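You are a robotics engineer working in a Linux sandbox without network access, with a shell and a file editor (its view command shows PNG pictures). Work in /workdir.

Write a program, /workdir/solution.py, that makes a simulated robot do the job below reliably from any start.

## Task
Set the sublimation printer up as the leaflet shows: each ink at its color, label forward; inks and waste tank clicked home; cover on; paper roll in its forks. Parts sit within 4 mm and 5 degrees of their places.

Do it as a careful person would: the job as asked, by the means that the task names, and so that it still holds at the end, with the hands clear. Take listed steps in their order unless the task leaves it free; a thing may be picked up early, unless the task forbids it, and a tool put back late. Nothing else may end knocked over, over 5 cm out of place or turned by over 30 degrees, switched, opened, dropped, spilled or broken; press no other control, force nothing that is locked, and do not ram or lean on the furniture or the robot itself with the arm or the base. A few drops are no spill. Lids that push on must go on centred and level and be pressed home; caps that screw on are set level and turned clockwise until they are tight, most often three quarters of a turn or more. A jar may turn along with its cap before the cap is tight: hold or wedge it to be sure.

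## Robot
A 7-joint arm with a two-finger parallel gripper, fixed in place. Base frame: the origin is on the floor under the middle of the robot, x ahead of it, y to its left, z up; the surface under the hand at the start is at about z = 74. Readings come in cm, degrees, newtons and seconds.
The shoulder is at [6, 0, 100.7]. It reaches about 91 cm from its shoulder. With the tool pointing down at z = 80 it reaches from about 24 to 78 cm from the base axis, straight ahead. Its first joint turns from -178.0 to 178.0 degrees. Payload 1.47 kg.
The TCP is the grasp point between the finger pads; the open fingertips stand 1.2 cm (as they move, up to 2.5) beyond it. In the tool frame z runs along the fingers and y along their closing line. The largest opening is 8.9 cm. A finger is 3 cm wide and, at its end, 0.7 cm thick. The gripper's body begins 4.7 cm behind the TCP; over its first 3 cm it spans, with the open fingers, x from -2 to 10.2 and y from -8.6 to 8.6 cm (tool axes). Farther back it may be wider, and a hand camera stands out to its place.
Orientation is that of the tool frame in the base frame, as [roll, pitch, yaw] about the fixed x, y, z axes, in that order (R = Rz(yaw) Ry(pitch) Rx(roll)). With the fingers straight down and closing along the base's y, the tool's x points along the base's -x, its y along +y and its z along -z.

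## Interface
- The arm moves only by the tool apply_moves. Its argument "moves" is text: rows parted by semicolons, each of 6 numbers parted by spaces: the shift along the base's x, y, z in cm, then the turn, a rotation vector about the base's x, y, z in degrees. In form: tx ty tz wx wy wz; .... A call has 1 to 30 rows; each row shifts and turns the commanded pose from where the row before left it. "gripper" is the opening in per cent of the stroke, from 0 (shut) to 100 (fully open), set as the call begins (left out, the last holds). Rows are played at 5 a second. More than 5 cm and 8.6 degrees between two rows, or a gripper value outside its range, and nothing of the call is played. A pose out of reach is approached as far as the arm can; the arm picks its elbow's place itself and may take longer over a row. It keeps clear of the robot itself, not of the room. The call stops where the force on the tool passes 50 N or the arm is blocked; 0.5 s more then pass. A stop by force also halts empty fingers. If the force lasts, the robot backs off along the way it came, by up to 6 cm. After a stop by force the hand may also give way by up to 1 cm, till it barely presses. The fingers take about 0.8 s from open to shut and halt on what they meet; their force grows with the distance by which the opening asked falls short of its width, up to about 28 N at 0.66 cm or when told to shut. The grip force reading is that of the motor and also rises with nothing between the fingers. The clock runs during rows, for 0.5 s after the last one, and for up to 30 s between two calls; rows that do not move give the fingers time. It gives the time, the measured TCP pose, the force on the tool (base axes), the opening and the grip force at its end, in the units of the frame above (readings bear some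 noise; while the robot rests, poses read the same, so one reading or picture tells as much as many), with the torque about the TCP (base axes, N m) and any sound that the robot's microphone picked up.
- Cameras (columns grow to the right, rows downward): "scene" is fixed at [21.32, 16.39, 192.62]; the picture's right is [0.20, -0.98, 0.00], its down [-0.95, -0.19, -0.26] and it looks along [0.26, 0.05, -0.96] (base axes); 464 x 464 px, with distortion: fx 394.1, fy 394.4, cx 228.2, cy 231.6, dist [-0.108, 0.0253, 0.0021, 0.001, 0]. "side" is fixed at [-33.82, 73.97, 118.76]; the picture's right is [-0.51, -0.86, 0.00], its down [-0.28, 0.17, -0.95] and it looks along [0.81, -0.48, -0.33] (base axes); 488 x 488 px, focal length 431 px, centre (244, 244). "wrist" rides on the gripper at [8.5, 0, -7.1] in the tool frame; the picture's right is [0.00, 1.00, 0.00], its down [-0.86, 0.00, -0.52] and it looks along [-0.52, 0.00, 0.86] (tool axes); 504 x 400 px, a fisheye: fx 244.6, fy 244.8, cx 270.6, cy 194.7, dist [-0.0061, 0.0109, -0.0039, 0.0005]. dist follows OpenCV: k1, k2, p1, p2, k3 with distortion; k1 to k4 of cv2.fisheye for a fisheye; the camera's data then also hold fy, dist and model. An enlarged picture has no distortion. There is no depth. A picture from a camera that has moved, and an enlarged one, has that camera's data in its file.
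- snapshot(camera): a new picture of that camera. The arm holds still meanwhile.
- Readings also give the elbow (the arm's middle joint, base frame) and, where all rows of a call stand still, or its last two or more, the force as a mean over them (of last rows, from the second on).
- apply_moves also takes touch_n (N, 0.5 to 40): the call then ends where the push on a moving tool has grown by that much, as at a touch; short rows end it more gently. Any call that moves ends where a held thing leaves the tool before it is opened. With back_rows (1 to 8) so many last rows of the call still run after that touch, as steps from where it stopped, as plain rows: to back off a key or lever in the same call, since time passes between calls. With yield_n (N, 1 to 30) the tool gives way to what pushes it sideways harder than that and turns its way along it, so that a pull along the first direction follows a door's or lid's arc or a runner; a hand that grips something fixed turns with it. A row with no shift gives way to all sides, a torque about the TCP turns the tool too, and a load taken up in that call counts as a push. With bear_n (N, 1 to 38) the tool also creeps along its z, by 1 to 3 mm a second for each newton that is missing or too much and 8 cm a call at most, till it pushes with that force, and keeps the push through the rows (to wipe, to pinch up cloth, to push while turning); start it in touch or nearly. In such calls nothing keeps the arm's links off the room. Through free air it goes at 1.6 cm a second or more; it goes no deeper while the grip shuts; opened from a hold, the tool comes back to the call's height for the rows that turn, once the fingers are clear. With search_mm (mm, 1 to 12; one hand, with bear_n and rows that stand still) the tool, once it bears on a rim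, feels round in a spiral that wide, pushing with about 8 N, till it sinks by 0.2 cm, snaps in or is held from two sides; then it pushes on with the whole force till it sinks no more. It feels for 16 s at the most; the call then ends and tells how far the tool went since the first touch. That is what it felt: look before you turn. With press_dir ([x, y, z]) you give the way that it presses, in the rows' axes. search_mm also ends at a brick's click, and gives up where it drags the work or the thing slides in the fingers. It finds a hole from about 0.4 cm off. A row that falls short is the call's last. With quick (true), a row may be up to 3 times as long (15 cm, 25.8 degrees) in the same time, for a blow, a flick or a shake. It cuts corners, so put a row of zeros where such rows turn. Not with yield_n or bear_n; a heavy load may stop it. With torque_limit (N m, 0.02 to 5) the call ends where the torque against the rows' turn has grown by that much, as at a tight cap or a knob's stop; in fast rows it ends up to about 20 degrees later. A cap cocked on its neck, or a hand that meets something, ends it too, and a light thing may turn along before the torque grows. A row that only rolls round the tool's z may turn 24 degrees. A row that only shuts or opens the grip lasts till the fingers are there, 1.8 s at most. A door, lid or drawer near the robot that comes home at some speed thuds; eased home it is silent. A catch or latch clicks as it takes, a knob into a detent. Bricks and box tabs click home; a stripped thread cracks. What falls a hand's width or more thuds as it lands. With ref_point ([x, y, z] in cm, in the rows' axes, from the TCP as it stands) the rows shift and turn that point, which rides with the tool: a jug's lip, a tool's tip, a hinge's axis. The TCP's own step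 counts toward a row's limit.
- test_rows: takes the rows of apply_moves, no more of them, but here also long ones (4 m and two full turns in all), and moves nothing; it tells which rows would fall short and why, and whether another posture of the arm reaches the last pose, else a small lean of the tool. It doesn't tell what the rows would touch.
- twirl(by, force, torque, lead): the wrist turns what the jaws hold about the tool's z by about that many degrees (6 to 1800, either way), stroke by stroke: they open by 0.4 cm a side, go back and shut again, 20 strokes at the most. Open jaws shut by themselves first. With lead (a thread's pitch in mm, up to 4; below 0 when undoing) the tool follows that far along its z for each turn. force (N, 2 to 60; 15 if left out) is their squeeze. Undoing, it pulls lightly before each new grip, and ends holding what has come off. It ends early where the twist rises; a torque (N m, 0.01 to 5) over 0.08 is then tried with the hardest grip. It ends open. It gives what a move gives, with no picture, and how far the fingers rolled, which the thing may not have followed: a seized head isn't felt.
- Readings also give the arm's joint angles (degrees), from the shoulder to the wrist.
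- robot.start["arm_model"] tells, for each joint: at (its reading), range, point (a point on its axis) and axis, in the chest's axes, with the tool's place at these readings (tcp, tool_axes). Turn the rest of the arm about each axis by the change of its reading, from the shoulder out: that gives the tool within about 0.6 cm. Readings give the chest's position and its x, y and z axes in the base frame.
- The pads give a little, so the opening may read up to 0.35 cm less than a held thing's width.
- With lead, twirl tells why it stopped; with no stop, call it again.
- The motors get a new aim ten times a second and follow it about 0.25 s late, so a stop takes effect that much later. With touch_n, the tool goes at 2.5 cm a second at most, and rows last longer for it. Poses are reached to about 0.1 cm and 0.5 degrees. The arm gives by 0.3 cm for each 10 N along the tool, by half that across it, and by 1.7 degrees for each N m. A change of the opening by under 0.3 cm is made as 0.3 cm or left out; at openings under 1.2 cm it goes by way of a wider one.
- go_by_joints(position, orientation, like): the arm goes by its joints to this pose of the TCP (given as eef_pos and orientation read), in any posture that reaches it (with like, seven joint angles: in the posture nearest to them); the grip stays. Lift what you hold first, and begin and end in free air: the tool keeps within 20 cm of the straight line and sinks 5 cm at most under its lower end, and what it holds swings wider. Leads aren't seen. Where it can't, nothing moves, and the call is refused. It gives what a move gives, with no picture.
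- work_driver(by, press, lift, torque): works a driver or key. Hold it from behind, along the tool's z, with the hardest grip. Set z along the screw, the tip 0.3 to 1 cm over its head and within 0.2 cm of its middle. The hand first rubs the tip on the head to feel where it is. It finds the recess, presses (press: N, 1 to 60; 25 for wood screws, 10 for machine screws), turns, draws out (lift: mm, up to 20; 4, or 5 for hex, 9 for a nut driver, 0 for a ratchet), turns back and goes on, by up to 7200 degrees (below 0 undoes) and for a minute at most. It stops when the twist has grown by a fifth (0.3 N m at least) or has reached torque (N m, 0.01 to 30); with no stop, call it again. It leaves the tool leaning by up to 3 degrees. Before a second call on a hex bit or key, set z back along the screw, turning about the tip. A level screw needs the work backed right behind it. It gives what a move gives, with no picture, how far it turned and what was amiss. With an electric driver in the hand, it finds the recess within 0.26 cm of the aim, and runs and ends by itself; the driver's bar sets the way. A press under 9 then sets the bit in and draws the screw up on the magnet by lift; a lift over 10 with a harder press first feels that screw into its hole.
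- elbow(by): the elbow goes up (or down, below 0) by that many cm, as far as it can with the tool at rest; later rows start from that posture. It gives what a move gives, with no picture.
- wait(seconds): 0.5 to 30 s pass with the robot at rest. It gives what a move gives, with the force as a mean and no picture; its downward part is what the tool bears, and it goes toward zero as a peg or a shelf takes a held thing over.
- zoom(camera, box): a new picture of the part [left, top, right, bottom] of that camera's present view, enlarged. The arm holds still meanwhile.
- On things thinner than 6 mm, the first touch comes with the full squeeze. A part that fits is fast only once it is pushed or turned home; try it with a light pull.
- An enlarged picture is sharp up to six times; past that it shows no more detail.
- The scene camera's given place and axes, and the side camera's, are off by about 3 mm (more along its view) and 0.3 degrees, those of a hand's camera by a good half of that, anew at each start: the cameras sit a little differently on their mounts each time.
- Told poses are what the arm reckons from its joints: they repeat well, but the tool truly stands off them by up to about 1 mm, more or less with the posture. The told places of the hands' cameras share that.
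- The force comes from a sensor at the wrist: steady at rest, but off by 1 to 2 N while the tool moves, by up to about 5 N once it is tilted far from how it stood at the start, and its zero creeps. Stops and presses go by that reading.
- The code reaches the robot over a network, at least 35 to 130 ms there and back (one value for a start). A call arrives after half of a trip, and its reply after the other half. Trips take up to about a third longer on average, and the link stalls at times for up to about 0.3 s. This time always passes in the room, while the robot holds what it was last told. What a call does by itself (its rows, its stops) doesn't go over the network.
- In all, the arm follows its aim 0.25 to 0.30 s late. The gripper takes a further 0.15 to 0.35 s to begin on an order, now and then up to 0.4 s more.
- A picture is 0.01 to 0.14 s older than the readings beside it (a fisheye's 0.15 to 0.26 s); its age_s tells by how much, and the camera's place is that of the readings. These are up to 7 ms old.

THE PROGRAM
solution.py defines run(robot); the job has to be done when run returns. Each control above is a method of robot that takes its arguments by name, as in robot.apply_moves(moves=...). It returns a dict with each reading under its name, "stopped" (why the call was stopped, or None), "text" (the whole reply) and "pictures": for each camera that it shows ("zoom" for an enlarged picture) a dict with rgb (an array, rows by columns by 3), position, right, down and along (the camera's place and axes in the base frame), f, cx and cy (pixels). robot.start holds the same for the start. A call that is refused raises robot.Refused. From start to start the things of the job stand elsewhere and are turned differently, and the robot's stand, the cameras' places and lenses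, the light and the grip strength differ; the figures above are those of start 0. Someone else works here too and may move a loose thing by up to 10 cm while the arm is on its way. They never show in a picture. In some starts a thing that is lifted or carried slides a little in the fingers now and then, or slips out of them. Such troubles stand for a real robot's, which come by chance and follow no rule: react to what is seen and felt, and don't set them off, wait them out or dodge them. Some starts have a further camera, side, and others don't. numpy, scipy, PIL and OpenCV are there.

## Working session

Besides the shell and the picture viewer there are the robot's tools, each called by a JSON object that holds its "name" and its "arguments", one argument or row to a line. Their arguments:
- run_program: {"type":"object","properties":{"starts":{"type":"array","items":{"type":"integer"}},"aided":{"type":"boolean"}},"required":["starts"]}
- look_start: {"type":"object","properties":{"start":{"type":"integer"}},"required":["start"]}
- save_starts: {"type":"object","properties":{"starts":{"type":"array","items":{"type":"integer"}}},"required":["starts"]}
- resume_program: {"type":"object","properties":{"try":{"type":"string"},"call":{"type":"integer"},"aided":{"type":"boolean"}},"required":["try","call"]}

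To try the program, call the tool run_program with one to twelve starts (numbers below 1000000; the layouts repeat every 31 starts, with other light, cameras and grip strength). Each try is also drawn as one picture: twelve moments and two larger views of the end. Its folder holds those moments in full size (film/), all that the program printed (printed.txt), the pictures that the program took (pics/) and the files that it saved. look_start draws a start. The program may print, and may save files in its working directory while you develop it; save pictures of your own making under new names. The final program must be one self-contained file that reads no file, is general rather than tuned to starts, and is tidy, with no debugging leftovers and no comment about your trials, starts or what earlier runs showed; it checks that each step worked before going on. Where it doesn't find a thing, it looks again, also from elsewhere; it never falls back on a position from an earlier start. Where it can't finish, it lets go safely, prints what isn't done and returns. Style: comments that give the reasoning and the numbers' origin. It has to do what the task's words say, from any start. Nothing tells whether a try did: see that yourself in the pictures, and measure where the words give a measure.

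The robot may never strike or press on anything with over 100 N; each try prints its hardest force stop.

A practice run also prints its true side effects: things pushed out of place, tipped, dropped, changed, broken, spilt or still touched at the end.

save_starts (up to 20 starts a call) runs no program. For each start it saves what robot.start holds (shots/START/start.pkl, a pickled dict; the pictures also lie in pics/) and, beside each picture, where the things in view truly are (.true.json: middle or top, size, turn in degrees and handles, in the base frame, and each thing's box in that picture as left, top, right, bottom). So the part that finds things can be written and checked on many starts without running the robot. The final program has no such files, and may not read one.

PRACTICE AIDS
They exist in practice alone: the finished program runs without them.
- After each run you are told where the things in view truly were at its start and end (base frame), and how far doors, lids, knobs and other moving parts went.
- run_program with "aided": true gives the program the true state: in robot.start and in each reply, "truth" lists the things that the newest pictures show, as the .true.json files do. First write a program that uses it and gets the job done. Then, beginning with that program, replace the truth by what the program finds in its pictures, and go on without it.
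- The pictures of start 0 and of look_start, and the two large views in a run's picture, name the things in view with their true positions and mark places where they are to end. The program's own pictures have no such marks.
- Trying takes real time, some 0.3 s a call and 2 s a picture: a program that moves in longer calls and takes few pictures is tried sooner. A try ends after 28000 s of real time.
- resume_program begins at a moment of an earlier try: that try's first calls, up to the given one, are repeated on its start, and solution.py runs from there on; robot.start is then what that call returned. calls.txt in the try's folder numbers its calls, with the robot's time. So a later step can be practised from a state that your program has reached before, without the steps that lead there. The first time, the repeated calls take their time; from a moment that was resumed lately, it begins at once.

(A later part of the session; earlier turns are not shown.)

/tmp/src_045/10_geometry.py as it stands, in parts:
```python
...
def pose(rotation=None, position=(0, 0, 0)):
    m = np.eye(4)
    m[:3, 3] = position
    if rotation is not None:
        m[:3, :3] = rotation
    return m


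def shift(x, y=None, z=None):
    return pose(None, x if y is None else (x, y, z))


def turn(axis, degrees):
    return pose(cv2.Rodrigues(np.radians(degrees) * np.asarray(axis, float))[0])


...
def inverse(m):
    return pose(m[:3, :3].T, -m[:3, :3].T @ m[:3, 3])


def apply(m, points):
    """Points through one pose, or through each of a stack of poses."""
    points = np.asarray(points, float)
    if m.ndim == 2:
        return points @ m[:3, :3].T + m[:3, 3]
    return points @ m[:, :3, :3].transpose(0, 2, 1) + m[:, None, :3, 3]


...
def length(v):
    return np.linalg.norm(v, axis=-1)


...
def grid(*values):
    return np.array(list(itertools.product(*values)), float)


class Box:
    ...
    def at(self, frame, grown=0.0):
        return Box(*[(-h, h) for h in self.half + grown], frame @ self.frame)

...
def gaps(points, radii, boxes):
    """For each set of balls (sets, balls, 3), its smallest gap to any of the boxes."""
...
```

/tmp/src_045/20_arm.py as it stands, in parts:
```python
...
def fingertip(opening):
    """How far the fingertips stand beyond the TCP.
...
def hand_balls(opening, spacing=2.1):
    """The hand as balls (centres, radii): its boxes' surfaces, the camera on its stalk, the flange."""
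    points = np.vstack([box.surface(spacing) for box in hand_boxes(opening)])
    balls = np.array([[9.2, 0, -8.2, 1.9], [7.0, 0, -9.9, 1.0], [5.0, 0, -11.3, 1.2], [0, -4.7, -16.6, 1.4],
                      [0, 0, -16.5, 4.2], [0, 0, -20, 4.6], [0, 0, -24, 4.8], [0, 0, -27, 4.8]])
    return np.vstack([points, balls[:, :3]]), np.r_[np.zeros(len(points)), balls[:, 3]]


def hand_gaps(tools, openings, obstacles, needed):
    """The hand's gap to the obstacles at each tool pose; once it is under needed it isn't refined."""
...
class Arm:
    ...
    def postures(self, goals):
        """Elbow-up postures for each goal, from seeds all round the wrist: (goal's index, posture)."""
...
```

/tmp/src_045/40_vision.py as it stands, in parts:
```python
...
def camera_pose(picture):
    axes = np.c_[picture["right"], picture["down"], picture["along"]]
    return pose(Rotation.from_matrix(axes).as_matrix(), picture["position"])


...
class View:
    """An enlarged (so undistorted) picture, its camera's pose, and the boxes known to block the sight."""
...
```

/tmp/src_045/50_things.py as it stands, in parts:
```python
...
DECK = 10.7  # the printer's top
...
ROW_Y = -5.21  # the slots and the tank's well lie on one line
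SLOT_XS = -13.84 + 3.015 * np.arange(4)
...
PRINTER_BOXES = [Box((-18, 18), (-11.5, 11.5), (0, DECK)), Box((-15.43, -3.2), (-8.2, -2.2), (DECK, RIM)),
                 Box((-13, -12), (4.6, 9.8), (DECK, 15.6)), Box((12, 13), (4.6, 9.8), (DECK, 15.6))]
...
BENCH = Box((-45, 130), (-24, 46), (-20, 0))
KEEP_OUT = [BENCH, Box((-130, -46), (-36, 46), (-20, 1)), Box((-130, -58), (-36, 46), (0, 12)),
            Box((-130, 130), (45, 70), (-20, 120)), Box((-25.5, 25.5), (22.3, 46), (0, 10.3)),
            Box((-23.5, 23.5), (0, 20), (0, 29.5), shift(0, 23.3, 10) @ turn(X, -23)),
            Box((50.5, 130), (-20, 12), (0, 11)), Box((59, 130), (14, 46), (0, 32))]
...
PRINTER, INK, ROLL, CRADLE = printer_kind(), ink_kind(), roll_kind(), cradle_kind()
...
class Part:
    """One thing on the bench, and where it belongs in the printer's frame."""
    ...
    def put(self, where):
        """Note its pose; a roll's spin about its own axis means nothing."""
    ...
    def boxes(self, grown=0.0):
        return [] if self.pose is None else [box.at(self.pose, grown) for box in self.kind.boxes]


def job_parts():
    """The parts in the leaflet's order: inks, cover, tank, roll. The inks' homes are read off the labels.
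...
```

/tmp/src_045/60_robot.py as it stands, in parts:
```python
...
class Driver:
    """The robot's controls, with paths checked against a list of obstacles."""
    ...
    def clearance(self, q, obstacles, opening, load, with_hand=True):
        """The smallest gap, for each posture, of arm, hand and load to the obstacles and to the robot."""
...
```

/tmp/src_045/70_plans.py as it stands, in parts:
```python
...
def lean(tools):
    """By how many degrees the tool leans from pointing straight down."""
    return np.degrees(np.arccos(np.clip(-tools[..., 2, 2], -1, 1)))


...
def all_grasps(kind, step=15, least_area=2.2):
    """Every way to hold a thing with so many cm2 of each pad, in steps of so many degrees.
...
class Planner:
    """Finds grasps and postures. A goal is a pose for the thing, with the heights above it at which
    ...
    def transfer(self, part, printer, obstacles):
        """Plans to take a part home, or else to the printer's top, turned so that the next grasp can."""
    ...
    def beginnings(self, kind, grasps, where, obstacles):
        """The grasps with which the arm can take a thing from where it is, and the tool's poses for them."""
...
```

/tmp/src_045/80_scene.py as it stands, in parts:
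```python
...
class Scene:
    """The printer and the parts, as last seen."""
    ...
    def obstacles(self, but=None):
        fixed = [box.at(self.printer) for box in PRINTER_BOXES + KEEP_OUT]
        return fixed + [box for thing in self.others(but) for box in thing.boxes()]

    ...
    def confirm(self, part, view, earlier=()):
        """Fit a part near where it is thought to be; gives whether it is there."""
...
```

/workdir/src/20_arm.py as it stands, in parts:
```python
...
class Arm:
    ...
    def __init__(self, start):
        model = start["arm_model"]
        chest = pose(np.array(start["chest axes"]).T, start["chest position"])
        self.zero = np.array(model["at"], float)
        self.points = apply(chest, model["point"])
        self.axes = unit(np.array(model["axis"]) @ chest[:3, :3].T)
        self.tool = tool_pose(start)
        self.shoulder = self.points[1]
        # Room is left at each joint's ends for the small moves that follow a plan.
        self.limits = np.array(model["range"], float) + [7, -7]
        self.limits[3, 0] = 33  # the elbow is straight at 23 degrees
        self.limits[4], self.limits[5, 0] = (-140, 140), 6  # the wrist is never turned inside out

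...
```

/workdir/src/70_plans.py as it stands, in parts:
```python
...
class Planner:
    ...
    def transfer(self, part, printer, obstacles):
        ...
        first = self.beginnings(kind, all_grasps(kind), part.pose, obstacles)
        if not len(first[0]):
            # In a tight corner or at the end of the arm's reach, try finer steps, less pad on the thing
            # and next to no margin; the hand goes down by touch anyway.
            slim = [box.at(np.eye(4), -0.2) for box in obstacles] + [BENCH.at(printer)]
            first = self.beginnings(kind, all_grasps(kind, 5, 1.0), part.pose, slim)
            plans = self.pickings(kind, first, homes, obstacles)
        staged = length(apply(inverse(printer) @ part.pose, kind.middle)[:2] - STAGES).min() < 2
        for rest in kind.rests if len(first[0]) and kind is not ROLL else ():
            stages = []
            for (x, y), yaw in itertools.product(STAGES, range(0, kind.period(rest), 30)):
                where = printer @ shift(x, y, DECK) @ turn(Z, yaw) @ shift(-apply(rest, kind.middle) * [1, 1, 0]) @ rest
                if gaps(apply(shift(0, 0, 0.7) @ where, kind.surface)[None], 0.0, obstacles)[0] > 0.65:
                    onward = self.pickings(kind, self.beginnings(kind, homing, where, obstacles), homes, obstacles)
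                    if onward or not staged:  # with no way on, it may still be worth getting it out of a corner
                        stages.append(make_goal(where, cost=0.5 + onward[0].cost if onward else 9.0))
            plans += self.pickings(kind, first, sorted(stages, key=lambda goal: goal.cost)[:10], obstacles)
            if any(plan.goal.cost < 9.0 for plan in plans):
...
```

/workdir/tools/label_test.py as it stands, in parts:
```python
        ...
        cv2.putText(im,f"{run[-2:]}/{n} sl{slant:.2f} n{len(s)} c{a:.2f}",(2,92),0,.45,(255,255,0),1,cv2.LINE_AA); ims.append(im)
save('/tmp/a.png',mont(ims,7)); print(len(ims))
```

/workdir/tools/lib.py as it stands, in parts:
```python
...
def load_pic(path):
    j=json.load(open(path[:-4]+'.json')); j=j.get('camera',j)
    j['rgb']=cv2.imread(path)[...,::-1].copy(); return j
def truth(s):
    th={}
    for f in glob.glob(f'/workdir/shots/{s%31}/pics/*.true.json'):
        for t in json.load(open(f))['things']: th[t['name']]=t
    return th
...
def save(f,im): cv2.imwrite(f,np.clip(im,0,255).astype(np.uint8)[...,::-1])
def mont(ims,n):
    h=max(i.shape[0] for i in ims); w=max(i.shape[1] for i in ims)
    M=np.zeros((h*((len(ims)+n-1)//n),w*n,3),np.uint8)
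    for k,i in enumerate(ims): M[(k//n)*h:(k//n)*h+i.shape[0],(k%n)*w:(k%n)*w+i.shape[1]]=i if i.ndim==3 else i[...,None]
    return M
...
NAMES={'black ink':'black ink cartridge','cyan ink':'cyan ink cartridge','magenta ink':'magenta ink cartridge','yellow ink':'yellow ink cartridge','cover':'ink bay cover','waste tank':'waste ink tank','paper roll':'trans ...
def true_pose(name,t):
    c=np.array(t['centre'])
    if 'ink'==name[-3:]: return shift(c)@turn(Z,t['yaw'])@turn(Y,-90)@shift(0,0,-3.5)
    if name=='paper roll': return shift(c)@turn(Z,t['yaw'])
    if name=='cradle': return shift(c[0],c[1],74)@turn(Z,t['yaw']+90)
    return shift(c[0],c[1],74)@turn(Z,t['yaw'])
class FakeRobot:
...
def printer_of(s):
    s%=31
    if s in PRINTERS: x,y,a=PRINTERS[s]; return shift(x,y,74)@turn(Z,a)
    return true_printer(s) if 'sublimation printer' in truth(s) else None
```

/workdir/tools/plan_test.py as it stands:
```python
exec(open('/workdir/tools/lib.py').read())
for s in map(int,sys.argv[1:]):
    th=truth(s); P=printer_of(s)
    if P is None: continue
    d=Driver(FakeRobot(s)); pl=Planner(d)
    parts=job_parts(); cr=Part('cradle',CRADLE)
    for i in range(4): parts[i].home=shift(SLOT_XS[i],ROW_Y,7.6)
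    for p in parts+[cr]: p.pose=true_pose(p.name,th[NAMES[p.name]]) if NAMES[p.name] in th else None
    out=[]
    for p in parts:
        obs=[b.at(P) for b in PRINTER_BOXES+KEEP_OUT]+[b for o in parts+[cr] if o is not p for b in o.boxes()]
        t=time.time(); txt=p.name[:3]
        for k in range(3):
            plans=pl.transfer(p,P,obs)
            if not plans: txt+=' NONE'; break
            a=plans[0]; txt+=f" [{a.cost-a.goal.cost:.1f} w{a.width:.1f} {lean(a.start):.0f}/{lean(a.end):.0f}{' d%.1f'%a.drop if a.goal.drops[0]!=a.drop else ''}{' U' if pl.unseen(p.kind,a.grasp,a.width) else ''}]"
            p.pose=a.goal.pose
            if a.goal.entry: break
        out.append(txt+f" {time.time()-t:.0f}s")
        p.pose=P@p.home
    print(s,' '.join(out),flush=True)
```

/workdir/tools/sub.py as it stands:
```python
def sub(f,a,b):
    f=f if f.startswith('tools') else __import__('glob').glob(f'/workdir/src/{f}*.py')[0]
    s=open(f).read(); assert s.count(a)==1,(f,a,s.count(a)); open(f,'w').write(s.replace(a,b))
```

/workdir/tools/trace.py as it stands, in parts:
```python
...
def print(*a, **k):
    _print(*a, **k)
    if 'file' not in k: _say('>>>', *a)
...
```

View /workdir/runs/045_start97/film.png

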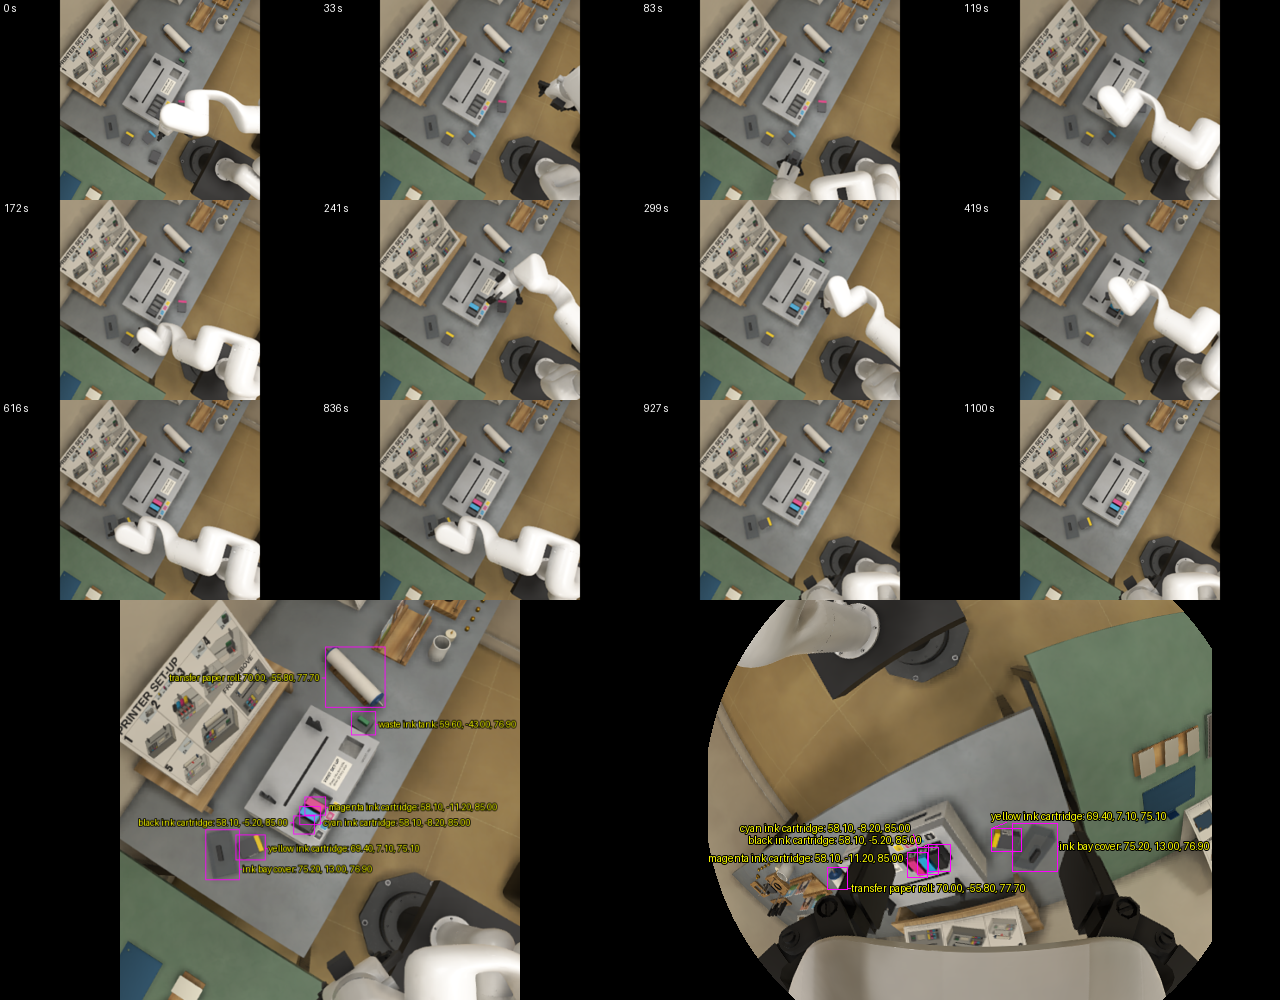

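```bash
cd /workdir; cat > /tmp/p97.py <<'E'
exec(open('/workdir/tools/lib.py').read())
np.set_printoptions(precision=1,suppress=True,linewidth=200)
s=97%31
P=shift(63.3,-19,74)@turn(Z,-90)
d=Driver(FakeRobot(s)); pl=Planner(d)
parts=job_parts()
for i in range(4): parts[i].home=shift(SLOT_XS[i],ROW_Y,7.6)
for i in range(3): parts[i].pose=P@parts[i].home
parts[4].pose=true_pose('cover',dict(centre=[75.2,13,76.9],yaw=134))
parts[5].pose=true_pose('waste tank',dict(centre=[59.6,-43,76.9],yaw=-7))
parts[6].pose=true_pose('paper roll',dict(centre=[70,-55.8,77.7],yaw=-19))
p=parts[3]
for yaw in (-126,54):
  for flip in (0,):
    p.pose=true_pose('yellow ink',dict(centre=[69.4,7.1,75.1],yaw=yaw))@turn(Z,flip)
    print('cap',apply(inverse(P)@p.pose,[0,0,6.3]),'gap to cover',gaps(apply(p.pose,INK.surface)[None],0.,parts[4].boxes()))
    for without in (None,parts[4]):
        obs=[b.at(P) for b in PRINTER_BOXES+KEEP_OUT]+[b for o in parts if o is not p and o is not without for b in o.boxes()]
        t=time.time()
        first=pl.beginnings(INK,all_grasps(INK),p.pose,obs)
        slim=[box.at(np.eye(4), -0.2) for box in obs] + [BENCH.at(P)]
        f2=pl.beginnings(INK,all_grasps(INK,5,1.0),p.pose,slim)
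        plans=pl.transfer(p,P,obs)
        print(yaw,flip,without and without.name,'first',len(first[0]),'fine',len(f2[0]),'plans',len(plans),'%.0fs'%(time.time()-t),flush=True)
E
python /tmp/p97.py
```

```text
cap [-28.4   7.7   1.1] gap to cover [1.]
-126 0 None first 133 fine 781 plans 138 37s
-126 0 cover first 380 fine 2311 plans 514 18s
cap [-23.8   4.5   1.1] gap to cover [1.]
54 0 None first 133 fine 782 plans 147 12s
54 0 cover first 378 fine 2312 plans 506 18s
```

```bash
cd /workdir; cat > /tmp/r97.py <<'E'
exec(open('/workdir/tools/lib.py').read())
np.set_printoptions(precision=2,suppress=True,linewidth=200)
fs=sorted(glob.glob('/workdir/runs/045_start97/pics/*_zoom.png'))
pics=[load_pic(f) for f in fs]
print([(os.path.basename(f)[:3],'S' if p['position'][2]>180 else 'w') for f,p in zip(fs,pics)][-60:])
P=shift(63.3,-19,74)@turn(Z,-90)
d=Driver(FakeRobot(97%31)); sc=Scene(d); sc.printer=P
for i in range(4): sc.parts[i].home=shift(SLOT_XS[i],ROW_Y,7.6)
S=[i for i,p in enumerate(pics) if p['position'][2]>180]
groups=[i for i in S if all(j in S for j in range(i,i+7))]
def rel(Q):
    if Q is None: return None
    L=inverse(P)@Q; return np.r_[L[:3,3],L[:3,2],L[:3,0]]
def survey(i):
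    q=list(pics[i:i+7])
    d.zoom=lambda *a:(lambda p:View(p,d.scene_error@camera_pose(p)))(q.pop(0))
    sc.park=lambda:None
    sc.survey()
    for p in sc.parts[3:]+[sc.cradle]: print('  ',p.name,rel(p.pose),p.level)
print([os.path.basename(fs[g]) for g in groups])
survey(groups[0])
for i in range(3): sc.parts[i].put(P@sc.parts[i].home); sc.parts[i].done=True
y=sc.parts[3]; y.put(None); y.handled=True
for g in groups[-13:-10]:
    print('survey',fs[g]); survey(g)
    p=pics[g+7]; v=View(p,camera_pose(p))
    if y.pose is not None:
        print(sc.confirm(y,v),rel(y.pose),y.level)
        pl=Planner(d); print('plans',len(pl.transfer(y,P,sc.obstacles(y))))
save('/tmp/a.png',mont([pics[groups[-12]+7]['rgb'],pics[-1]['rgb']],2))
E
python /tmp/r97.py
```

```text
[('459', 'S'), ('460', 'S'), ('461', 'S'), ('466', 'w'), ('471', 'S'), ('472', 'S'), ('473', 'S'), ('474', 'S'), ('475', 'S'), ('476', 'S'), ('477', 'S'), ('482', 'w'), ('487', 'S'), ('488', 'S'), ('489', 'S'), ('490', 'S'), ('491', 'S'), ('492', 'S'), ('493', 'S'), ('498', 'w'), ('503', 'S'), ('504', 'S'), ('505', 'S'), ('506', 'S'), ('507', 'S'), ('508', 'S'), ('509', 'S'), ('514', 'w'), ('518', 'S'), ('519', 'S'), ('521', 'S'), ('522', 'S'), ('523', 'S'), ('524', 'S'), ('525', 'S'), ('530', 'w'), ('534', 'S'), ('535', 'S'), ('536', 'S'), ('537', 'S'), ('538', 'S'), ('539', 'S'), ('540', 'S'), ('546', 'w'), ('550', 'S'), ('551', 'S'), ('552', 'S'), ('553', 'S'), ('554', 'S'), ('555', 'S'), ('556', 'S'), ('561', 'w'), ('566', 'S'), ('567', 'S'), ('568', 'S'), ('569', 'S'), ('570', 'S'), ('571', 'S'), ('572', 'S'), ('577', 'w')]
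['027_zoom.png', '254_zoom.png', '342_zoom.png', '375_zoom.png', '391_zoom.png', '407_zoom.png', '423_zoom.png', '439_zoom.png', '455_zoom.png', '471_zoom.png', '487_zoom.png', '503_zoom.png', '518_zoom.png', '534_zoom.png', '550_zoom.png', '566_zoom.png']
   yellow ink [-36.46   0.15   1.11   1.     0.01   0.    -0.     0.     1.  ] True
   cover [-32.03  11.74   0.01  -0.     0.     1.    -0.73  -0.68   0.  ] True
   waste tank [24.07 -3.67  0.   -0.   -0.    1.    0.12  0.99  0.  ] True
   paper roll [36.98  6.67  3.7  -0.   -0.    1.   -0.33 -0.94 -0.  ] False
   cradle [36.98  6.67  0.   -0.   -0.    1.   -0.33 -0.94 -0.  ] True
survey /workdir/runs/045_start97/pics/375_zoom.png
   yellow ink [-29.15   8.21   1.1    0.81  -0.58  -0.     0.    -0.     1.  ] True
   cover [-32.03  11.74   0.01  -0.     0.     1.    -0.73  -0.68   0.  ] True
   waste tank [24.07 -3.67  0.   -0.   -0.    1.    0.12  0.99  0.  ] True
   paper roll [36.98  6.67  3.7  -0.   -0.    1.   -0.33 -0.94 -0.  ] False
   cradle [36.98  6.67  0.   -0.   -0.    1.   -0.33 -0.94 -0.  ] True
True [-28.92   8.21   1.02   0.81  -0.59  -0.     0.     0.     1.  ] True
plans 147
survey /workdir/runs/045_start97/pics/391_zoom.png
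   yellow ink [-28.92   8.21   1.02   0.81  -0.59  -0.     0.     0.     1.  ] True
   cover [-32.03  11.74   0.01  -0.     0.     1.    -0.73  -0.68   0.  ] True
   waste tank [24.07 -3.67  0.   -0.   -0.    1.    0.12  0.99  0.  ] True
   paper roll [36.98  6.67  3.7  -0.   -0.    1.   -0.33 -0.94 -0.  ] False
   cradle [36.98  6.67  0.   -0.   -0.    1.   -0.33 -0.94 -0.  ] True
True [-28.9    8.24   0.94   0.81  -0.59  -0.     0.01  -0.     1.  ] True
plans 145
survey /workdir/runs/045_start97/pics/407_zoom.png
   yellow ink [-28.9    8.24   0.94   0.81  -0.59  -0.     0.01  -0.     1.  ] True
   cover [-32.03  11.74   0.01  -0.     0.     1.    -0.73  -0.68   0.  ] True
   waste tank [24.07 -3.67  0.   -0.   -0.    1.    0.12  0.99  0.  ] True
   paper roll [36.98  6.67  3.7  -0.   -0.    1.   -0.33 -0.94 -0.  ] False
   cradle [36.98  6.67  0.   -0.   -0.    1.   -0.33 -0.94 -0.  ] True
True [-28.87   8.27   0.92   0.81  -0.59  -0.     0.01  -0.     1.  ] True
plans 145
```

```bash
cd /workdir; awk '$1>=340 && $1<=394' runs/045_start97/calls.txt | tr '\n' ';'; echo; awk '$1>=284 && $1<=339' runs/045_start97/calls.txt | tr '\n' ';'
```

```text
340 535.9 s apply_moves;341 538.5 s go_by_joints;342 539.9 s go_by_joints;343 541.0 s wait;344 541.0 s zoom;345 572.1 s wait;346 574.4 s go_by_joints;347 576.0 s go_by_joints;348 576.0 s zoom;349 576.4 s zoom;350 576.5 s zoom;351 576.7 s zoom;352 576.8 s zoom;353 577.0 s zoom;354 577.1 s zoom;355 580.5 s apply_moves;356 582.3 s go_by_joints;357 583.7 s go_by_joints;358 584.7 s wait;359 584.8 s zoom;360 615.9 s wait;361 617.3 s go_by_joints;362 618.9 s go_by_joints;363 619.0 s zoom;364 619.4 s zoom;365 619.5 s zoom;366 619.7 s zoom;367 619.8 s zoom;368 620.0 s zoom;369 620.1 s zoom;370 622.5 s apply_moves;371 624.3 s go_by_joints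;372 625.7 s go_by_joints;373 626.8 s wait;374 626.9 s zoom;375 657.9 s wait;376 660.2 s go_by_joints;377 661.6 s go_by_joints;378 661.7 s zoom;379 662.1 s zoom;380 662.2 s zoom;381 662.4 s zoom;382 662.5 s zoom;383 662.6 s zoom;384 662.8 s zoom;385 666.2 s apply_moves;386 668.8 s go_by_joints;387 670.2 s go_by_joints;388 671.3 s wait;389 671.4 s zoom;390 702.4 s wait;391 704.7 s go_by_joints;392 706.2 s go_by_joints;393 706.2 s zoom;394 706.6 s zoom;
284 451.2 s go_by_joints;285 452.1 s apply_moves;286 453.1 s wait;287 453.2 s zoom;288 455.1 s apply_moves;289 456.3 s apply_moves;290 459.7 s apply_moves;291 460.9 s apply_moves;292 462.1 s apply_moves;293 464.1 s apply_moves;294 465.3 s apply_moves;295 466.9 s apply_moves;296 469.5 s go_by_joints;297 470.8 s go_by_joints;298 472.3 s go_by_joints;299 473.4 s wait;300 475.0 s apply_moves;301 477.5 s go_by_joints;302 477.6 s zoom;303 478.0 s zoom;304 478.1 s zoom;305 478.3 s zoom;306 478.4 s zoom;307 478.6 s zoom;308 478.7 s zoom;309 484.1 s apply_moves;310 486.6 s go_by_joints;311 488.3 s go_by_joints;312 489.4 s wait;313 489.4 s zoom;314 502.9 s apply_moves;315 504.6 s go_by_joints;316 506.4 s go_by_joints;317 508.1 s go_by_joints;318 508.9 s apply_moves;319 510.0 s wait;320 510.0 s zoom;321 511.9 s apply_moves;322 513.2 s apply_moves;323 516.6 s apply_moves;324 517.8 s apply_moves;325 519.0 s apply_moves;326 521.0 s apply_moves;327 522.2 s apply_moves;328 523.6 s apply_moves;329 525.6 s go_by_joints;330 526.7 s wait;331 528.1 s apply_moves;332 529.9 s go_by_joints;333 529.9 s zoom;334 530.3 s zoom;335 530.5 s zoom;336 530.6 s zoom;337 530.8 s zoom;338 530.9 s zoom;339 531.0 s zoom;
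```

```bash
cd /workdir; sed -i 's/for yaw in (-126,54):/for yaw in (54,):/; s/for flip in (0,):/for flip in (180,):/; s/for without in (None,parts\[4\]):/for without in (None,):/' /tmp/p97.py; python /tmp/p97.py; python - <<'E'
exec(open('/workdir/tools/sub.py').read())
sub('70','''        for rest in kind.rests if len(first[0]) and kind is not ROLL else ():
''','''        # An ink's label makes its two flanks differ. The side that it lies on now needs the least turning.
        rests = [rest @ turn(Z, flip) for rest in kind.rests for flip in kind.flips(rest)]
        rests.sort(key=lambda rest: -round(rest[2, :3] @ part.pose[2, :3]))
        for rest in rests if len(first[0]) and kind is not ROLL else ():
''')
E
grep -n 'period' src/*.py
```

```text
cap [-23.8   4.5   1.1] gap to cover [1.]
54 180 None first 133 fine 782 plans 0 103s
src/40_vision.py:252:        for yaw in np.arange(0, kind.period(rest), kind.yaw_step):
src/50_things.py:47:    def period(self, rest):
src/70_plans.py:82:            for (x, y), yaw in itertools.product(STAGES, range(0, kind.period(rest), 30)):
```

```bash
cd /workdir; python - <<'E'
exec(open('/workdir/tools/sub.py').read())
sub('70','''        # An ink's label makes its two flanks differ. The side that it lies on now needs the least turning.
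        rests = [rest @ turn(Z, flip) for rest in kind.rests for flip in kind.flips(rest)]
        rests.sort(key=lambda rest: -round(rest[2, :3] @ part.pose[2, :3]))
''','''        # An ink turned half round looks the same, but its label is on the other side.
        rests = [rest @ turn(Z, flip) for rest in kind.rests for flip in ((0, 180) if kind is INK else (0,))]
        rests.sort(key=lambda rest: -round(rest[2, :3] @ part.pose[2, :3]))  # the least turning over comes first
''')
E
python /tmp/p97.py
cat > /tmp/rand_plan.py <<'E'
"""random resting poses of a dropped part among the others: is there a chain of plans home?"""
exec(open('/workdir/tools/lib.py').read())
np.set_printoptions(precision=1,suppress=True,linewidth=200)
rng=np.random.default_rng(int(sys.argv[1]))
for n in range(int(sys.argv[2])):
    s=int(rng.integers(31)); th=truth(s); P=printer_of(s)
    if P is None or s==5: continue
    d=Driver(FakeRobot(s)); pl=Planner(d)
    parts=job_parts(); cr=Part('cradle',CRADLE)
    for i in range(4): parts[i].home=shift(SLOT_XS[i],ROW_Y,7.6)
    for p in parts+[cr]: p.pose=true_pose(p.name,th[NAMES[p.name]]) if NAMES[p.name] in th else None
    k=int(rng.choice([0,1,2,3,0,1,2,3,4,5])); p=parts[k]
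    if p.pose is None: continue
    for o in parts[:k]: o.pose=P@o.home
    obs=[b.at(P) for b in PRINTER_BOXES+KEEP_OUT]+[b for o in parts+[cr] if o is not p for b in o.boxes()]
    a=apply(inverse(P)@p.pose,p.kind.middle)[:2]; b=p.home[:2,3]
    for _ in range(200):
        r=int(rng.choice([0,0,0,0,1,2] if p.kind is INK else [0,0,0,1,2,3])); flip=int(rng.choice([0,180])) if p.kind is INK else 0
        rest=p.kind.rests[r]@turn(Z,flip); xy=a+(b-a)*rng.random()**2+rng.normal(size=2)*3
        z=DECK if (np.abs(xy)<(17,10.5)).all() else 0
        where=P@shift(*xy,z)@turn(Z,rng.uniform(0,360))@shift(-apply(rest,p.kind.middle)*[1,1,0])@rest
        if gaps(apply(shift(0,0,.3)@where,p.kind.surface)[None],0.,obs)[0]>0.1 and xy[1]>-22 and xy[0]>-44: break
    else: continue
    p.pose=where; t=time.time(); txt=f'{s} {p.name} rest{r} flip{flip} {xy} z{z} r{length(apply(where,p.kind.middle)[:2]-[6,0]):.0f} up{(inverse(P)@where)[:2,2]}'
    for j in range(4):
        plans=pl.transfer(p,P,obs)
        if not plans: txt+=' NONE'; break
        a=plans[0]; txt+=f" [{a.cost-a.goal.cost:.1f} w{a.width:.1f} {lean(a.start):.0f}/{lean(a.end):.0f}]"
        p.pose=a.goal.pose
        if a.goal.entry: break
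    else: txt+=' LOOP'
    print(txt,f'{time.time()-t:.0f}s',flush=True)
E
export OMP_NUM_THREADS=1 OPENBLAS_NUM_THREADS=1; (timeout 1500 python /tmp/rand_plan.py 1 200 > /tmp/rp1.txt 2>&1 &) ; (timeout 1500 python /tmp/rand_plan.py 2 200 > /tmp/rp2.txt 2>&1 &) ; sleep 480; cat /tmp/rp1.txt /tmp/rp2.txt
```

```text
cap [-23.8   4.5   1.1] gap to cover [1.]
54 180 None first 133 fine 782 plans 147 30s
14 cyan ink rest1 flip180 [-19.  -16.2] z0 r38 up[0.5 0.9] [2.2 w2.2 0/0] [5.2 w2.2 60/30] 32s
8 cover rest0 flip0 [-26.3   8.4] z0 r68 up[0. 0.] [1.8 w6.8 0/0] 8s
30 cyan ink rest0 flip0 [-30.3 -14. ] z0 r39 up[ 0.2 -1. ] [1.7 w5.0 15/15] [3.1 w5.0 45/45] 14s
15 black ink rest0 flip180 [-21.3  -6.3] z0 r50 up[ 0.2 -1. ] [2.0 w7.0 15/15] [2.7 w5.0 30/60] 16s
22 cyan ink rest0 flip180 [-29.   -5.7] z0 r58 up[-0.6 -0.8] [1.5 w5.0 0/0] [3.9 w5.0 30/60] 9s
16 cover rest2 flip0 [-32.6  11.3] z0 r73 up[ 0.7 -0.7] [3.8 w6.8 30/60] 3s
9 black ink rest0 flip0 [-36.7   7. ] z0 r52 up[-0.5  0.9] [1.3 w5.0 0/0] [2.7 w5.0 45/45] 20s
30 magenta ink rest0 flip0 [-22.9  -2.6] z0 r44 up[-0.6 -0.8] [3.5 w5.0 45/45] 2s
1 black ink rest0 flip180 [-21.6  -7.3] z0 r42 up[-0. -1.] [2.4 w7.0 15/15] [2.9 w5.0 45/45] 19s
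21 yellow ink rest1 flip180 [ -9.6 -20.1] z0 r35 up[1. 0.] [6.1 w2.2 60/30] 16s
28 yellow ink rest0 flip0 [-13.  -19.6] z0 r28 up[ 0.7 -0.8] [3.3 w5.0 15/15] [2.8 w5.0 45/45] 15s
8 black ink rest0 flip0 [-27.9 -14.9] z0 r46 up[ 0.4 -0.9] [1.2 w5.0 0/0] [2.8 w5.0 45/45] 18s
22 yellow ink rest0 flip0 [-35.2 -14.8] z0 r56 up[-0.2  1. ] [1.6 w5.0 0/0] [2.9 w5.0 45/45] 15s
29 magenta ink rest2 flip180 [-21.6 -16.4] z0 r26 up[0. 0.] [3.2 w5.0 45/45] 5s
22 magenta ink rest0 flip180 [-18.9 -15. ] z0 r45 up[ 0.8 -0.6] [2.3 w7.0 15/15] [4.1 w5.0 30/60] 9s
29 magenta ink rest0 flip180 [-31.4 -14.3] z0 r29 up[0.3 0.9] [5.7 w5.0 30/60] 10s
18 cyan ink rest1 flip180 [-23.7  -8.5] z0 r51 up[0.7 0.7] [1.0 w2.2 0/0] [4.6 w2.2 60/30] 28s
22 cyan ink rest2 flip0 [-33.2  -5.5] z0 r61 up[0. 0.] [1.3 w5.0 0/0] 7s
13 waste tank rest0 flip0 [  7.7 -17.6] z0 r39 up[0. 0.] [2.3 w1.4 15/15] 8s
14 yellow ink rest2 flip0 [-30.4   0.2] z0 r55 up[0. 0.] [1.2 w5.0 0/0] 8s
21 yellow ink rest1 flip180 [ -7.2 -19.6] z0 r35 up[ 0.7 -0.7] [2.0 w2.2 15/15] [5.5 w2.2 60/30] 31s
0 black ink rest0 flip0 [-29.8  -4.4] z0 r49 up[-1.   0.3] [3.2 w5.0 45/45] 4s
8 waste tank rest0 flip0 [14.7 -9.2] z10.7 r58 up[0. 0.] [1.2 w1.4 0/0] 6s
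24 black ink rest0 flip180 [ -8.1 -17.1] z0 r37 up[ 0.1 -1. ] [5.7 w5.0 15/15] [2.9 w5.0 45/45] 17s
11 yellow ink rest0 flip180 [-21.9 -10.5] z0 r44 up[-1.  -0.2] [4.0 w5.0 30/60] 2s
3 black ink rest0 flip180 [-24.9 -17.2] z0 r36 up[-0.9 -0.5] [3.2 w5.0 45/45] 4s
21 cyan ink rest1 flip180 [-38.5   3.6] z0 r69 up[-0.7 -0.7] [5.6 w2.2 60/30] 15s
10 black ink rest0 flip180 [-39.2  -5.6] z0 r60 up[-0.5 -0.9] [3.0 w5.0 30/60] 5s
29 waste tank rest0 flip0 [26.7 -0.8] z0 r66 up[0. 0.] [1.4 w1.4 0/0] 5s
24 cyan ink rest0 flip180 [-16.5 -18.2] z0 r38 up[ 0.8 -0.7] [1.9 w5.0 15/15] [3.7 w5.0 30/60] 10s
30 cyan ink rest0 flip180 [-28.1 -11. ] z0 r40 up[0.6 0.8] [1.6 w5.0 15/15] [3.9 w5.0 30/60] 11s
6 cyan ink rest0 flip0 [-37.5  19. ] z0 r78 up[-1.   0.1] [2.8 w7.0 30/30] [2.8 w5.0 45/45] 15s
3 black ink rest0 flip0 [-25.2 -20.1] z0 r34 up[-0.9 -0.4] [3.3 w5.0 45/45] 3s
4 black ink rest0 flip180 [-27.4 -19.5] z0 r39 up[-0.2  1. ] [4.9 w5.0 45/45] 15s
28 magenta ink rest2 flip180 [-33.2  -3.2] z0 r50 up[0. 0.] [1.0 w5.0 0/0] 8s
22 yellow ink rest0 flip180 [-27.4 -10. ] z0 r54 up[-0.9 -0.3] [4.0 w5.0 30/60] 2s
3 cover rest2 flip0 [-33.1  -9.7] z0 r47 up[-0.5 -0.9] [3.6 w6.8 45/45] 3s
28 magenta ink rest0 flip180 [-36.4  -0. ] z0 r55 up[0.8 0.7] [3.8 w5.0 30/60] 2s
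28 magenta ink rest0 flip0 [-32.6  -1.6] z0 r51 up[-1.   0.1] [3.2 w5.0 45/45] 2s
28 black ink rest1 flip0 [-27.5  -9.8] z0 r42 up[0.8 0.6] [1.1 w2.2 15/15] [2.7 w2.2 60/30] 34s
25 magenta ink rest0 flip0 [-21.1   6.7] z0 r57 up[0.1 1. ] [2.1 w7.0 15/15] [2.8 w5.0 45/45] 18s
30 cyan ink rest2 flip0 [-30.5 -10.8] z0 r41 up[0. 0.] [1.6 w5.0 0/0] 8s
23 black ink rest1 flip180 [-36.6  -2.8] z0 r60 up[-0.9  0.4] [1.1 w2.2 0/0] [6.5 w2.2 60/30] 71s
11 yellow ink rest0 flip0 [-34.1  -5.5] z0 r51 up[-0.2  1. ] [1.2 w5.0 0/0] [2.8 w5.0 45/45] 15s
30 yellow ink rest0 flip0 [  1.5 -19.7] z0 r23 up[ 0.9 -0.4] [6.9 w5.0 60/30] 13s
15 cover rest1 flip0 [-26.9  18. ] z0 r75 up[0.7 0.8] NONE 18s
21 magenta ink rest2 flip180 [-21.1 -12.3] z0 r47 up[0. 0.] [1.1 w5.0 0/0] 4s
18 black ink rest1 flip180 [-11.4 -10.4] z10.7 r45 up[1.  0.3] [3.8 w2.2 60/30] 5s
7 black ink rest2 flip0 [-27.5  -6.8] z0 r46 up[0. 0.] [1.0 w5.0 0/0] 14s
24 cyan ink rest0 flip180 [-16.1 -17. ] z0 r39 up[-0.6 -0.8] [5.6 w5.0 30/60] 7s
12 waste tank rest3 flip0 [23.1 -3.3] z0 r56 up[0. 0.] [5.0 w5.6 45/45] [4.4 w5.6 45/45] 33s
3 magenta ink rest1 flip180 [-27.4  -2.7] z0 r50 up[0.7 0.8] [1.1 w2.2 0/0] [6.5 w2.2 60/30] 34s
15 black ink rest0 flip180 [-23.6  -9.3] z0 r49 up[ 0.8 -0.6] [1.1 w5.0 0/0] [2.8 w5.0 45/45] 18s
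25 waste tank rest0 flip0 [11.5 -5.4] z10.7 r45 up[0. 0.] [1.3 w1.4 0/0] 8s
18 cyan ink rest1 flip180 [-22.2  -1.5] z0 r57 up[ 0. -1.] [1.6 w7.0 0/0] [4.7 w2.2 60/30] 24s
0 waste tank rest2 flip0 [44.3  2.8] z0 r75 up[ 0.4 -0.9] NONE 24s
20 cyan ink rest2 flip0 [  5.5 -21.6] z0 r37 up[0. 0.] [1.5 w5.0 15/15] 5s
21 yellow ink rest1 flip0 [ -7.3 -18.3] z0 r36 up[-0.4  0.9] [2.5 w2.2 0/0] [3.7 w2.2 60/30] 13s
27 black ink rest1 flip180 [-21.8  -6.2] z0 r49 up[ 0.8 -0.6] [1.2 w2.2 15/15] [5.7 w2.2 60/30] 66s
13 cyan ink rest0 flip180 [-30.4  -9.2] z0 r43 up[-0.7  0.7] [4.8 w5.0 30/60] 9s
21 cover rest0 flip0 [-25.5   4.3] z0 r64 up[0. 0.] [1.6 w1.3 0/0] 4s
23 black ink rest0 flip0 [-38.5  -4.9] z0 r59 up[0.3 1. ] [1.0 w5.0 0/0] [2.8 w5.0 45/45] 16s
16 magenta ink rest2 flip0 [-10.3 -17.2] z0 r38 up[0. 0.] [2.3 w5.0 15/15] 5s
28 magenta ink rest0 flip180 [-36.4   3.1] z0 r57 up[ 0.1 -1. ] [4.7 w5.0 30/60] 10s
2 black ink rest1 flip180 [-33.3   4.2] z0 r53 up[ 0.9 -0.5] [7.0 w2.2 45/45] 36s
```

```bash
cd /workdir; pkill -f rand_plan; grep -c . /tmp/rp1.txt /tmp/rp2.txt; grep 'NONE\|LOOP' /tmp/rp[12].txt; sed -e 's/rng.choice(\[0,1,2,3,0,1,2,3,4,5\])/rng.choice([4,5])/; s/\[0,0,0,1,2,3\]/[1,1,2,3]/' /tmp/rand_plan.py > /tmp/rand_plan2.py; sed -e "s#^exec(open('/workdir/tools/lib.py').read())#&\nCOVER.grips.append((COVER.boxes[0],2,0.9)); TANK.grips.append((TANK.boxes[0],2,0.9))#" /tmp/rand_plan2.py > /tmp/rand_plan3.py; export OMP_NUM_THREADS=1 OPENBLAS_NUM_THREADS=1; (timeout 560 python /tmp/rand_plan2.py 3 40 > /tmp/rp1.txt 2>&1 &) ; timeout 560 python /tmp/rand_plan3.py 3 40 > /tmp/rp2.txt 2>&1; paste <(cut -c1-100 /tmp/rp1.txt | sed 's/flip0 //; s/up\[[^]]*\]//') <(sed 's/.*up\[[^]]*\]/ || /' /tmp/rp2.txt)
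```

```text
/tmp/rp1.txt:40
/tmp/rp2.txt:26
/tmp/rp2.txt:15 cover rest1 flip0 [-26.9  18. ] z0 r75 up[0.7 0.8] NONE 18s
/tmp/rp2.txt:0 waste tank rest2 flip0 [44.3  2.8] z0 r75 up[ 0.4 -0.9] NONE 24s
25 cover rest1 [-32.7   0.5] z0 r56  [9.7 w4.4 25/65] 22s	 ||  [5.6 w4.3 45/45] [3.2 w6.8 45/45] 71s
14 cover rest3 [-33.7   8.7] z0 r64  [6.2 w6.8 30/60] [3.2 w6.8 45/45] 34s	 ||  [6.2 w6.8 30/60] [3.2 w6.8 45/45] 33s
16 waste tank rest1 [ 12.4 -16.1] z0 r40  [2.5 w5.0 0/0] [6.5 w5.0 45/45] 32s	 ||  [2.5 w5.0 0/0] [6.5 w5.0 45/45] 40s
30 cover rest1 [-33.   15.5] z0 r65  [8.1 w4.4 30/60] 4s	 ||  [5.7 w4.3 45/45] [3.5 w6.8 45/45] 73s
12 waste tank rest1 [ 8.3 -6.1] z10.7 r46  [5.0 w5.0 60/30] 18s	 ||  [5.0 w5.0 60/30] 20s
27 waste tank rest3 [13.4 -1.7] z10.7 r57  [5.2 w5.0 45/45] [4.7 w5.0 30/60] 43s	 ||  [5.2 w5.0 45/45] [4.7 w5.0 30/60] 45s
19 waste tank rest2 [24.   4.7] z0 r63  [4.8 w5.6 30/60] 15s	 ||  [4.8 w5.6 30/60] 16s
26 waste tank rest3 [24.1 -5.4] z0 r57  [3.9 w5.0 0/0] [5.3 w5.0 30/60] [4.8 w5.0 4	 ||  [3.9 w5.0 0/0] [5.3 w5.0 30/60] [4.8 w5.0 45/45] 144s
25 cover rest1 [-39.2   2.3] z0 r61  [4.3 w4.4 5/5] [6.0 w4.4 55/35] 65s	 ||  [6.1 w4.3 30/60] [3.2 w6.8 45/45] 71s
21 cover rest2 [-26.4  -1.2] z0 r59  [3.8 w6.8 30/60] 3s	 ||  [3.8 w6.8 30/60] 3s
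28 cover rest2 [-28.4  11.1] z0 r62  [2.1 w6.8 0/0] [3.2 w6.8 45/45] 37s	 ||  [2.1 w6.8 0/0] [3.2 w6.8 45/45] 41s
9 waste tank rest3 [ 16.1 -10.4] z10.7 r47  [5.0 w5.0 45/45] [4.7 w5.0 45/45] 48s	
15 waste tank rest1 [ 17.5 -18.4] z0 r42  [5.6 w5.0 45/45] 17s	
15 waste tank rest3 [ 15.7 -19.4] z0 r40  [6.0 w5.6 60/30] [4.3 w5.6 45/45] 33s	
```

```bash
cd /workdir; cat > /tmp/f5.py <<'E'
exec(open('/workdir/tools/lib.py').read())
np.set_printoptions(precision=1,suppress=True,linewidth=200)
th=truth(5); P=printer_of(5); d=Driver(FakeRobot(5)); pl=Planner(d)
ink=true_pose('magenta ink',th['magenta ink cartridge'])
obs=[b.at(P) for b in PRINTER_BOXES+KEEP_OUT]
corners=grid((-1.5,1.5),(-.7,.7),[fingertip(0)])
R=np.array([P@turn(Z,-phi)@turn(X,theta)@turn(X,180)@turn(Z,spin) for theta in range(10,76,5) for phi in range(-20,91,5) for spin in range(0,360,15)])
G=grid(range(10,76,5),range(-20,91,5),range(0,360,15))
R[:,:3,3]=0
c=apply(R,corners); low=c[np.arange(len(R)),c[:,:,2].argmin(1)]
for spot in grid([1.1],(-1.8,1.8),(0.7,3.5,6.3)):
    pt=apply(ink,spot); T=R.copy(); T[:,:3,3]=pt-low
    wrist=T[:,:3,3]-24.7*T[:,:3,2]-d.arm.shoulder; k=np.flatnonzero(length(wrist)<72.5)
    g=hand_gaps(T[k],[0],obs,0.0); ok=k[g>0.0]; g=g[g>0]
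    n0=len(ok)
    if n0:
        idx,q=d.arm.postures(T[ok]); 
        if len(idx):
            cl=d.clearance(q,obs,0,None,with_hand=False); idx,q,cl=idx[cl>0],q[cl>0],cl[cl>0]
    else: idx=[]
    print(apply(inverse(P),pt),'reachable',len(k),'free',n0,'ik',len(set(idx)),flush=True)
    if len(idx):
        for j in np.argsort(-g[idx])[:3]: print('    ',G[ok[idx[j]]],'gap %.1f'%g[idx[j]],q[j].round(),'%.1f'%cl[j])
E
timeout 500 python /tmp/f5.py & timeout 500 python tools/plan_test.py 5; wait
```

```text
[-12.   14.8   2.2] reachable 4898 free 0 ik 0
[-12.2  17.6   2.2] reachable 4004 free 0 ik 0
[-12.4  20.4   2.2] reachable 3156 free 0 ik 0
[-8.4 15.1  2.2] reachable 4812 free 0 ik 0
[-8.6 17.9  2.2] reachable 3873 free 0 ik 0
[-8.8 20.7  2.2] reachable 3072 free 0 ik 0
5 bla [1.3 w5.0 0/0] [3.1 w5.0 60/30] 21s cya [3.2 w7.0 15/15] [3.1 w5.0 45/45] 11s mag NONE 20s yel [3.5 w5.0 45/45] 2s cov [1.9 w1.3 0/0] 10s was [1.7 w1.4 0/0] 11s pap NONE 15s
```

```bash
cd /workdir; python - <<'E'
s=open('/tmp/f5.py').read()
s=s[:s.index('    g=hand_gaps')]+'''    g=hand_gaps(T[k],[0],obs,-2.5); o=np.argsort(-g)[:400]; ok=k[o]; g=g[o]
    idx,q=d.arm.postures(T[ok])
    print(apply(inverse(P),pt),'best gap %.1f'%g[0],G[ok[0]],'with ik:',[(G[ok[i]].tolist(),round(g[i],1)) for i in sorted(set(idx))[:2]],flush=True)
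'''
open('/tmp/f5b.py','w').write(s)
E
timeout 550 python /tmp/f5b.py
```

```text
[-12.   14.8   2.2] best gap -0.3 [ 20.  30. 240.] with ik: [([20.0, 20.0, 255.0], np.float64(-0.4)), ([20.0, 0.0, 270.0], np.float64(-0.4))]
[-12.2  17.6   2.2] best gap -0.7 [ 75.  55. 195.] with ik: [([75.0, 55.0, 195.0], np.float64(-0.7)), ([35.0, 40.0, 180.0], np.float64(-0.9))]
[-12.4  20.4   2.2] best gap -0.3 [ 30.   5. 330.] with ik: [([40.0, 25.0, 105.0], np.float64(-0.9)), ([40.0, 30.0, 105.0], np.float64(-0.9))]
[-8.4 15.1  2.2] best gap -0.3 [ 20.   0. 270.] with ik: [([25.0, 35.0, 225.0], np.float64(-0.8)), ([25.0, -10.0, 270.0], np.float64(-1.0))]
[-8.6 17.9  2.2] best gap -1.0 [ 25.   5. 210.] with ik: [([30.0, 25.0, 300.0], np.float64(-1.2)), ([35.0, 35.0, 285.0], np.float64(-1.5))]
[-8.8 20.7  2.2] best gap -0.6 [ 35.  35. 330.] with ik: [([35.0, 0.0, 180.0], np.float64(-1.1)), ([35.0, -5.0, 180.0], np.float64(-1.3))]
```

```bash
cd /workdir; cat > /tmp/f5c.py <<'E'
exec(open('/workdir/tools/lib.py').read())
np.set_printoptions(precision=1,suppress=True,linewidth=200)
th=truth(5); P=printer_of(5); d=Driver(FakeRobot(5)); d.arm.limits[3,0]=26
obs=[b.at(P) for b in PRINTER_BOXES+KEEP_OUT]
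corners=grid((-1.5,1.5),(-.7,.7),[fingertip(0)])
G=grid(range(12,42,2),range(-20,46,10),list(range(210,331,15))+list(range(60,121,15)))
R=np.array([P@turn(Z,-phi)@turn(X,theta)@turn(X,180)@turn(Z,spin) for theta,phi,spin in G]); R[:,:3,3]=0
c=apply(R,corners); low=c[np.arange(len(R)),c[:,:,2].argmin(1)]
cen,rad=hand_balls(0,0.6)
for y in (14.8,15.6,16.4,17.5,19,20.5):
    pt=apply(P,[-12.3,y,2.2]); T=R.copy(); T[:,:3,3]=pt-low
    idx,q=d.arm.postures(T); k=np.unique(idx)
    g=hand_gaps(T[k],[0],obs,-1.5); o=k[np.argsort(-g)[:60]]
    g=gaps(apply(T[o],cen),rad,obs)
    print(y,len(k),[(G[o[i]].tolist(),round(float(g[i]),1)) for i in np.argsort(-g)[:3]],flush=True)
E
timeout 550 python /tmp/f5c.py
```

```text
14.8 1035 [([20.0, 0.0, 270.0], -0.5), ([20.0, 20.0, 255.0], -0.6), ([22.0, 30.0, 240.0], -0.6)]
15.6 933 [([22.0, 0.0, 270.0], -0.6), ([22.0, 20.0, 240.0], -0.6), ([22.0, -10.0, 270.0], -0.6)]
16.4 827 [([24.0, -10.0, 270.0], -0.8), ([24.0, 0.0, 270.0], -0.8), ([24.0, 10.0, 270.0], -0.8)]
17.5 668 [([30.0, 30.0, 90.0], -1.0), ([26.0, 10.0, 225.0], -1.0), ([26.0, 10.0, 270.0], -1.1)]
19 437 [([36.0, 30.0, 90.0], -1.0), ([32.0, 20.0, 105.0], -1.1), ([30.0, 10.0, 225.0], -1.1)]
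20.5 188 [([38.0, 20.0, 105.0], -1.0), ([40.0, 30.0, 90.0], -1.0), ([36.0, -10.0, 240.0], -1.1)]
```

{"name": "save_starts", "arguments": {
  "starts": [97]
}}

```text
shots/97: start.pkl, pics/000_scene.true.json, pics/000_wrist.true.json, pics/000_side.true.json
```

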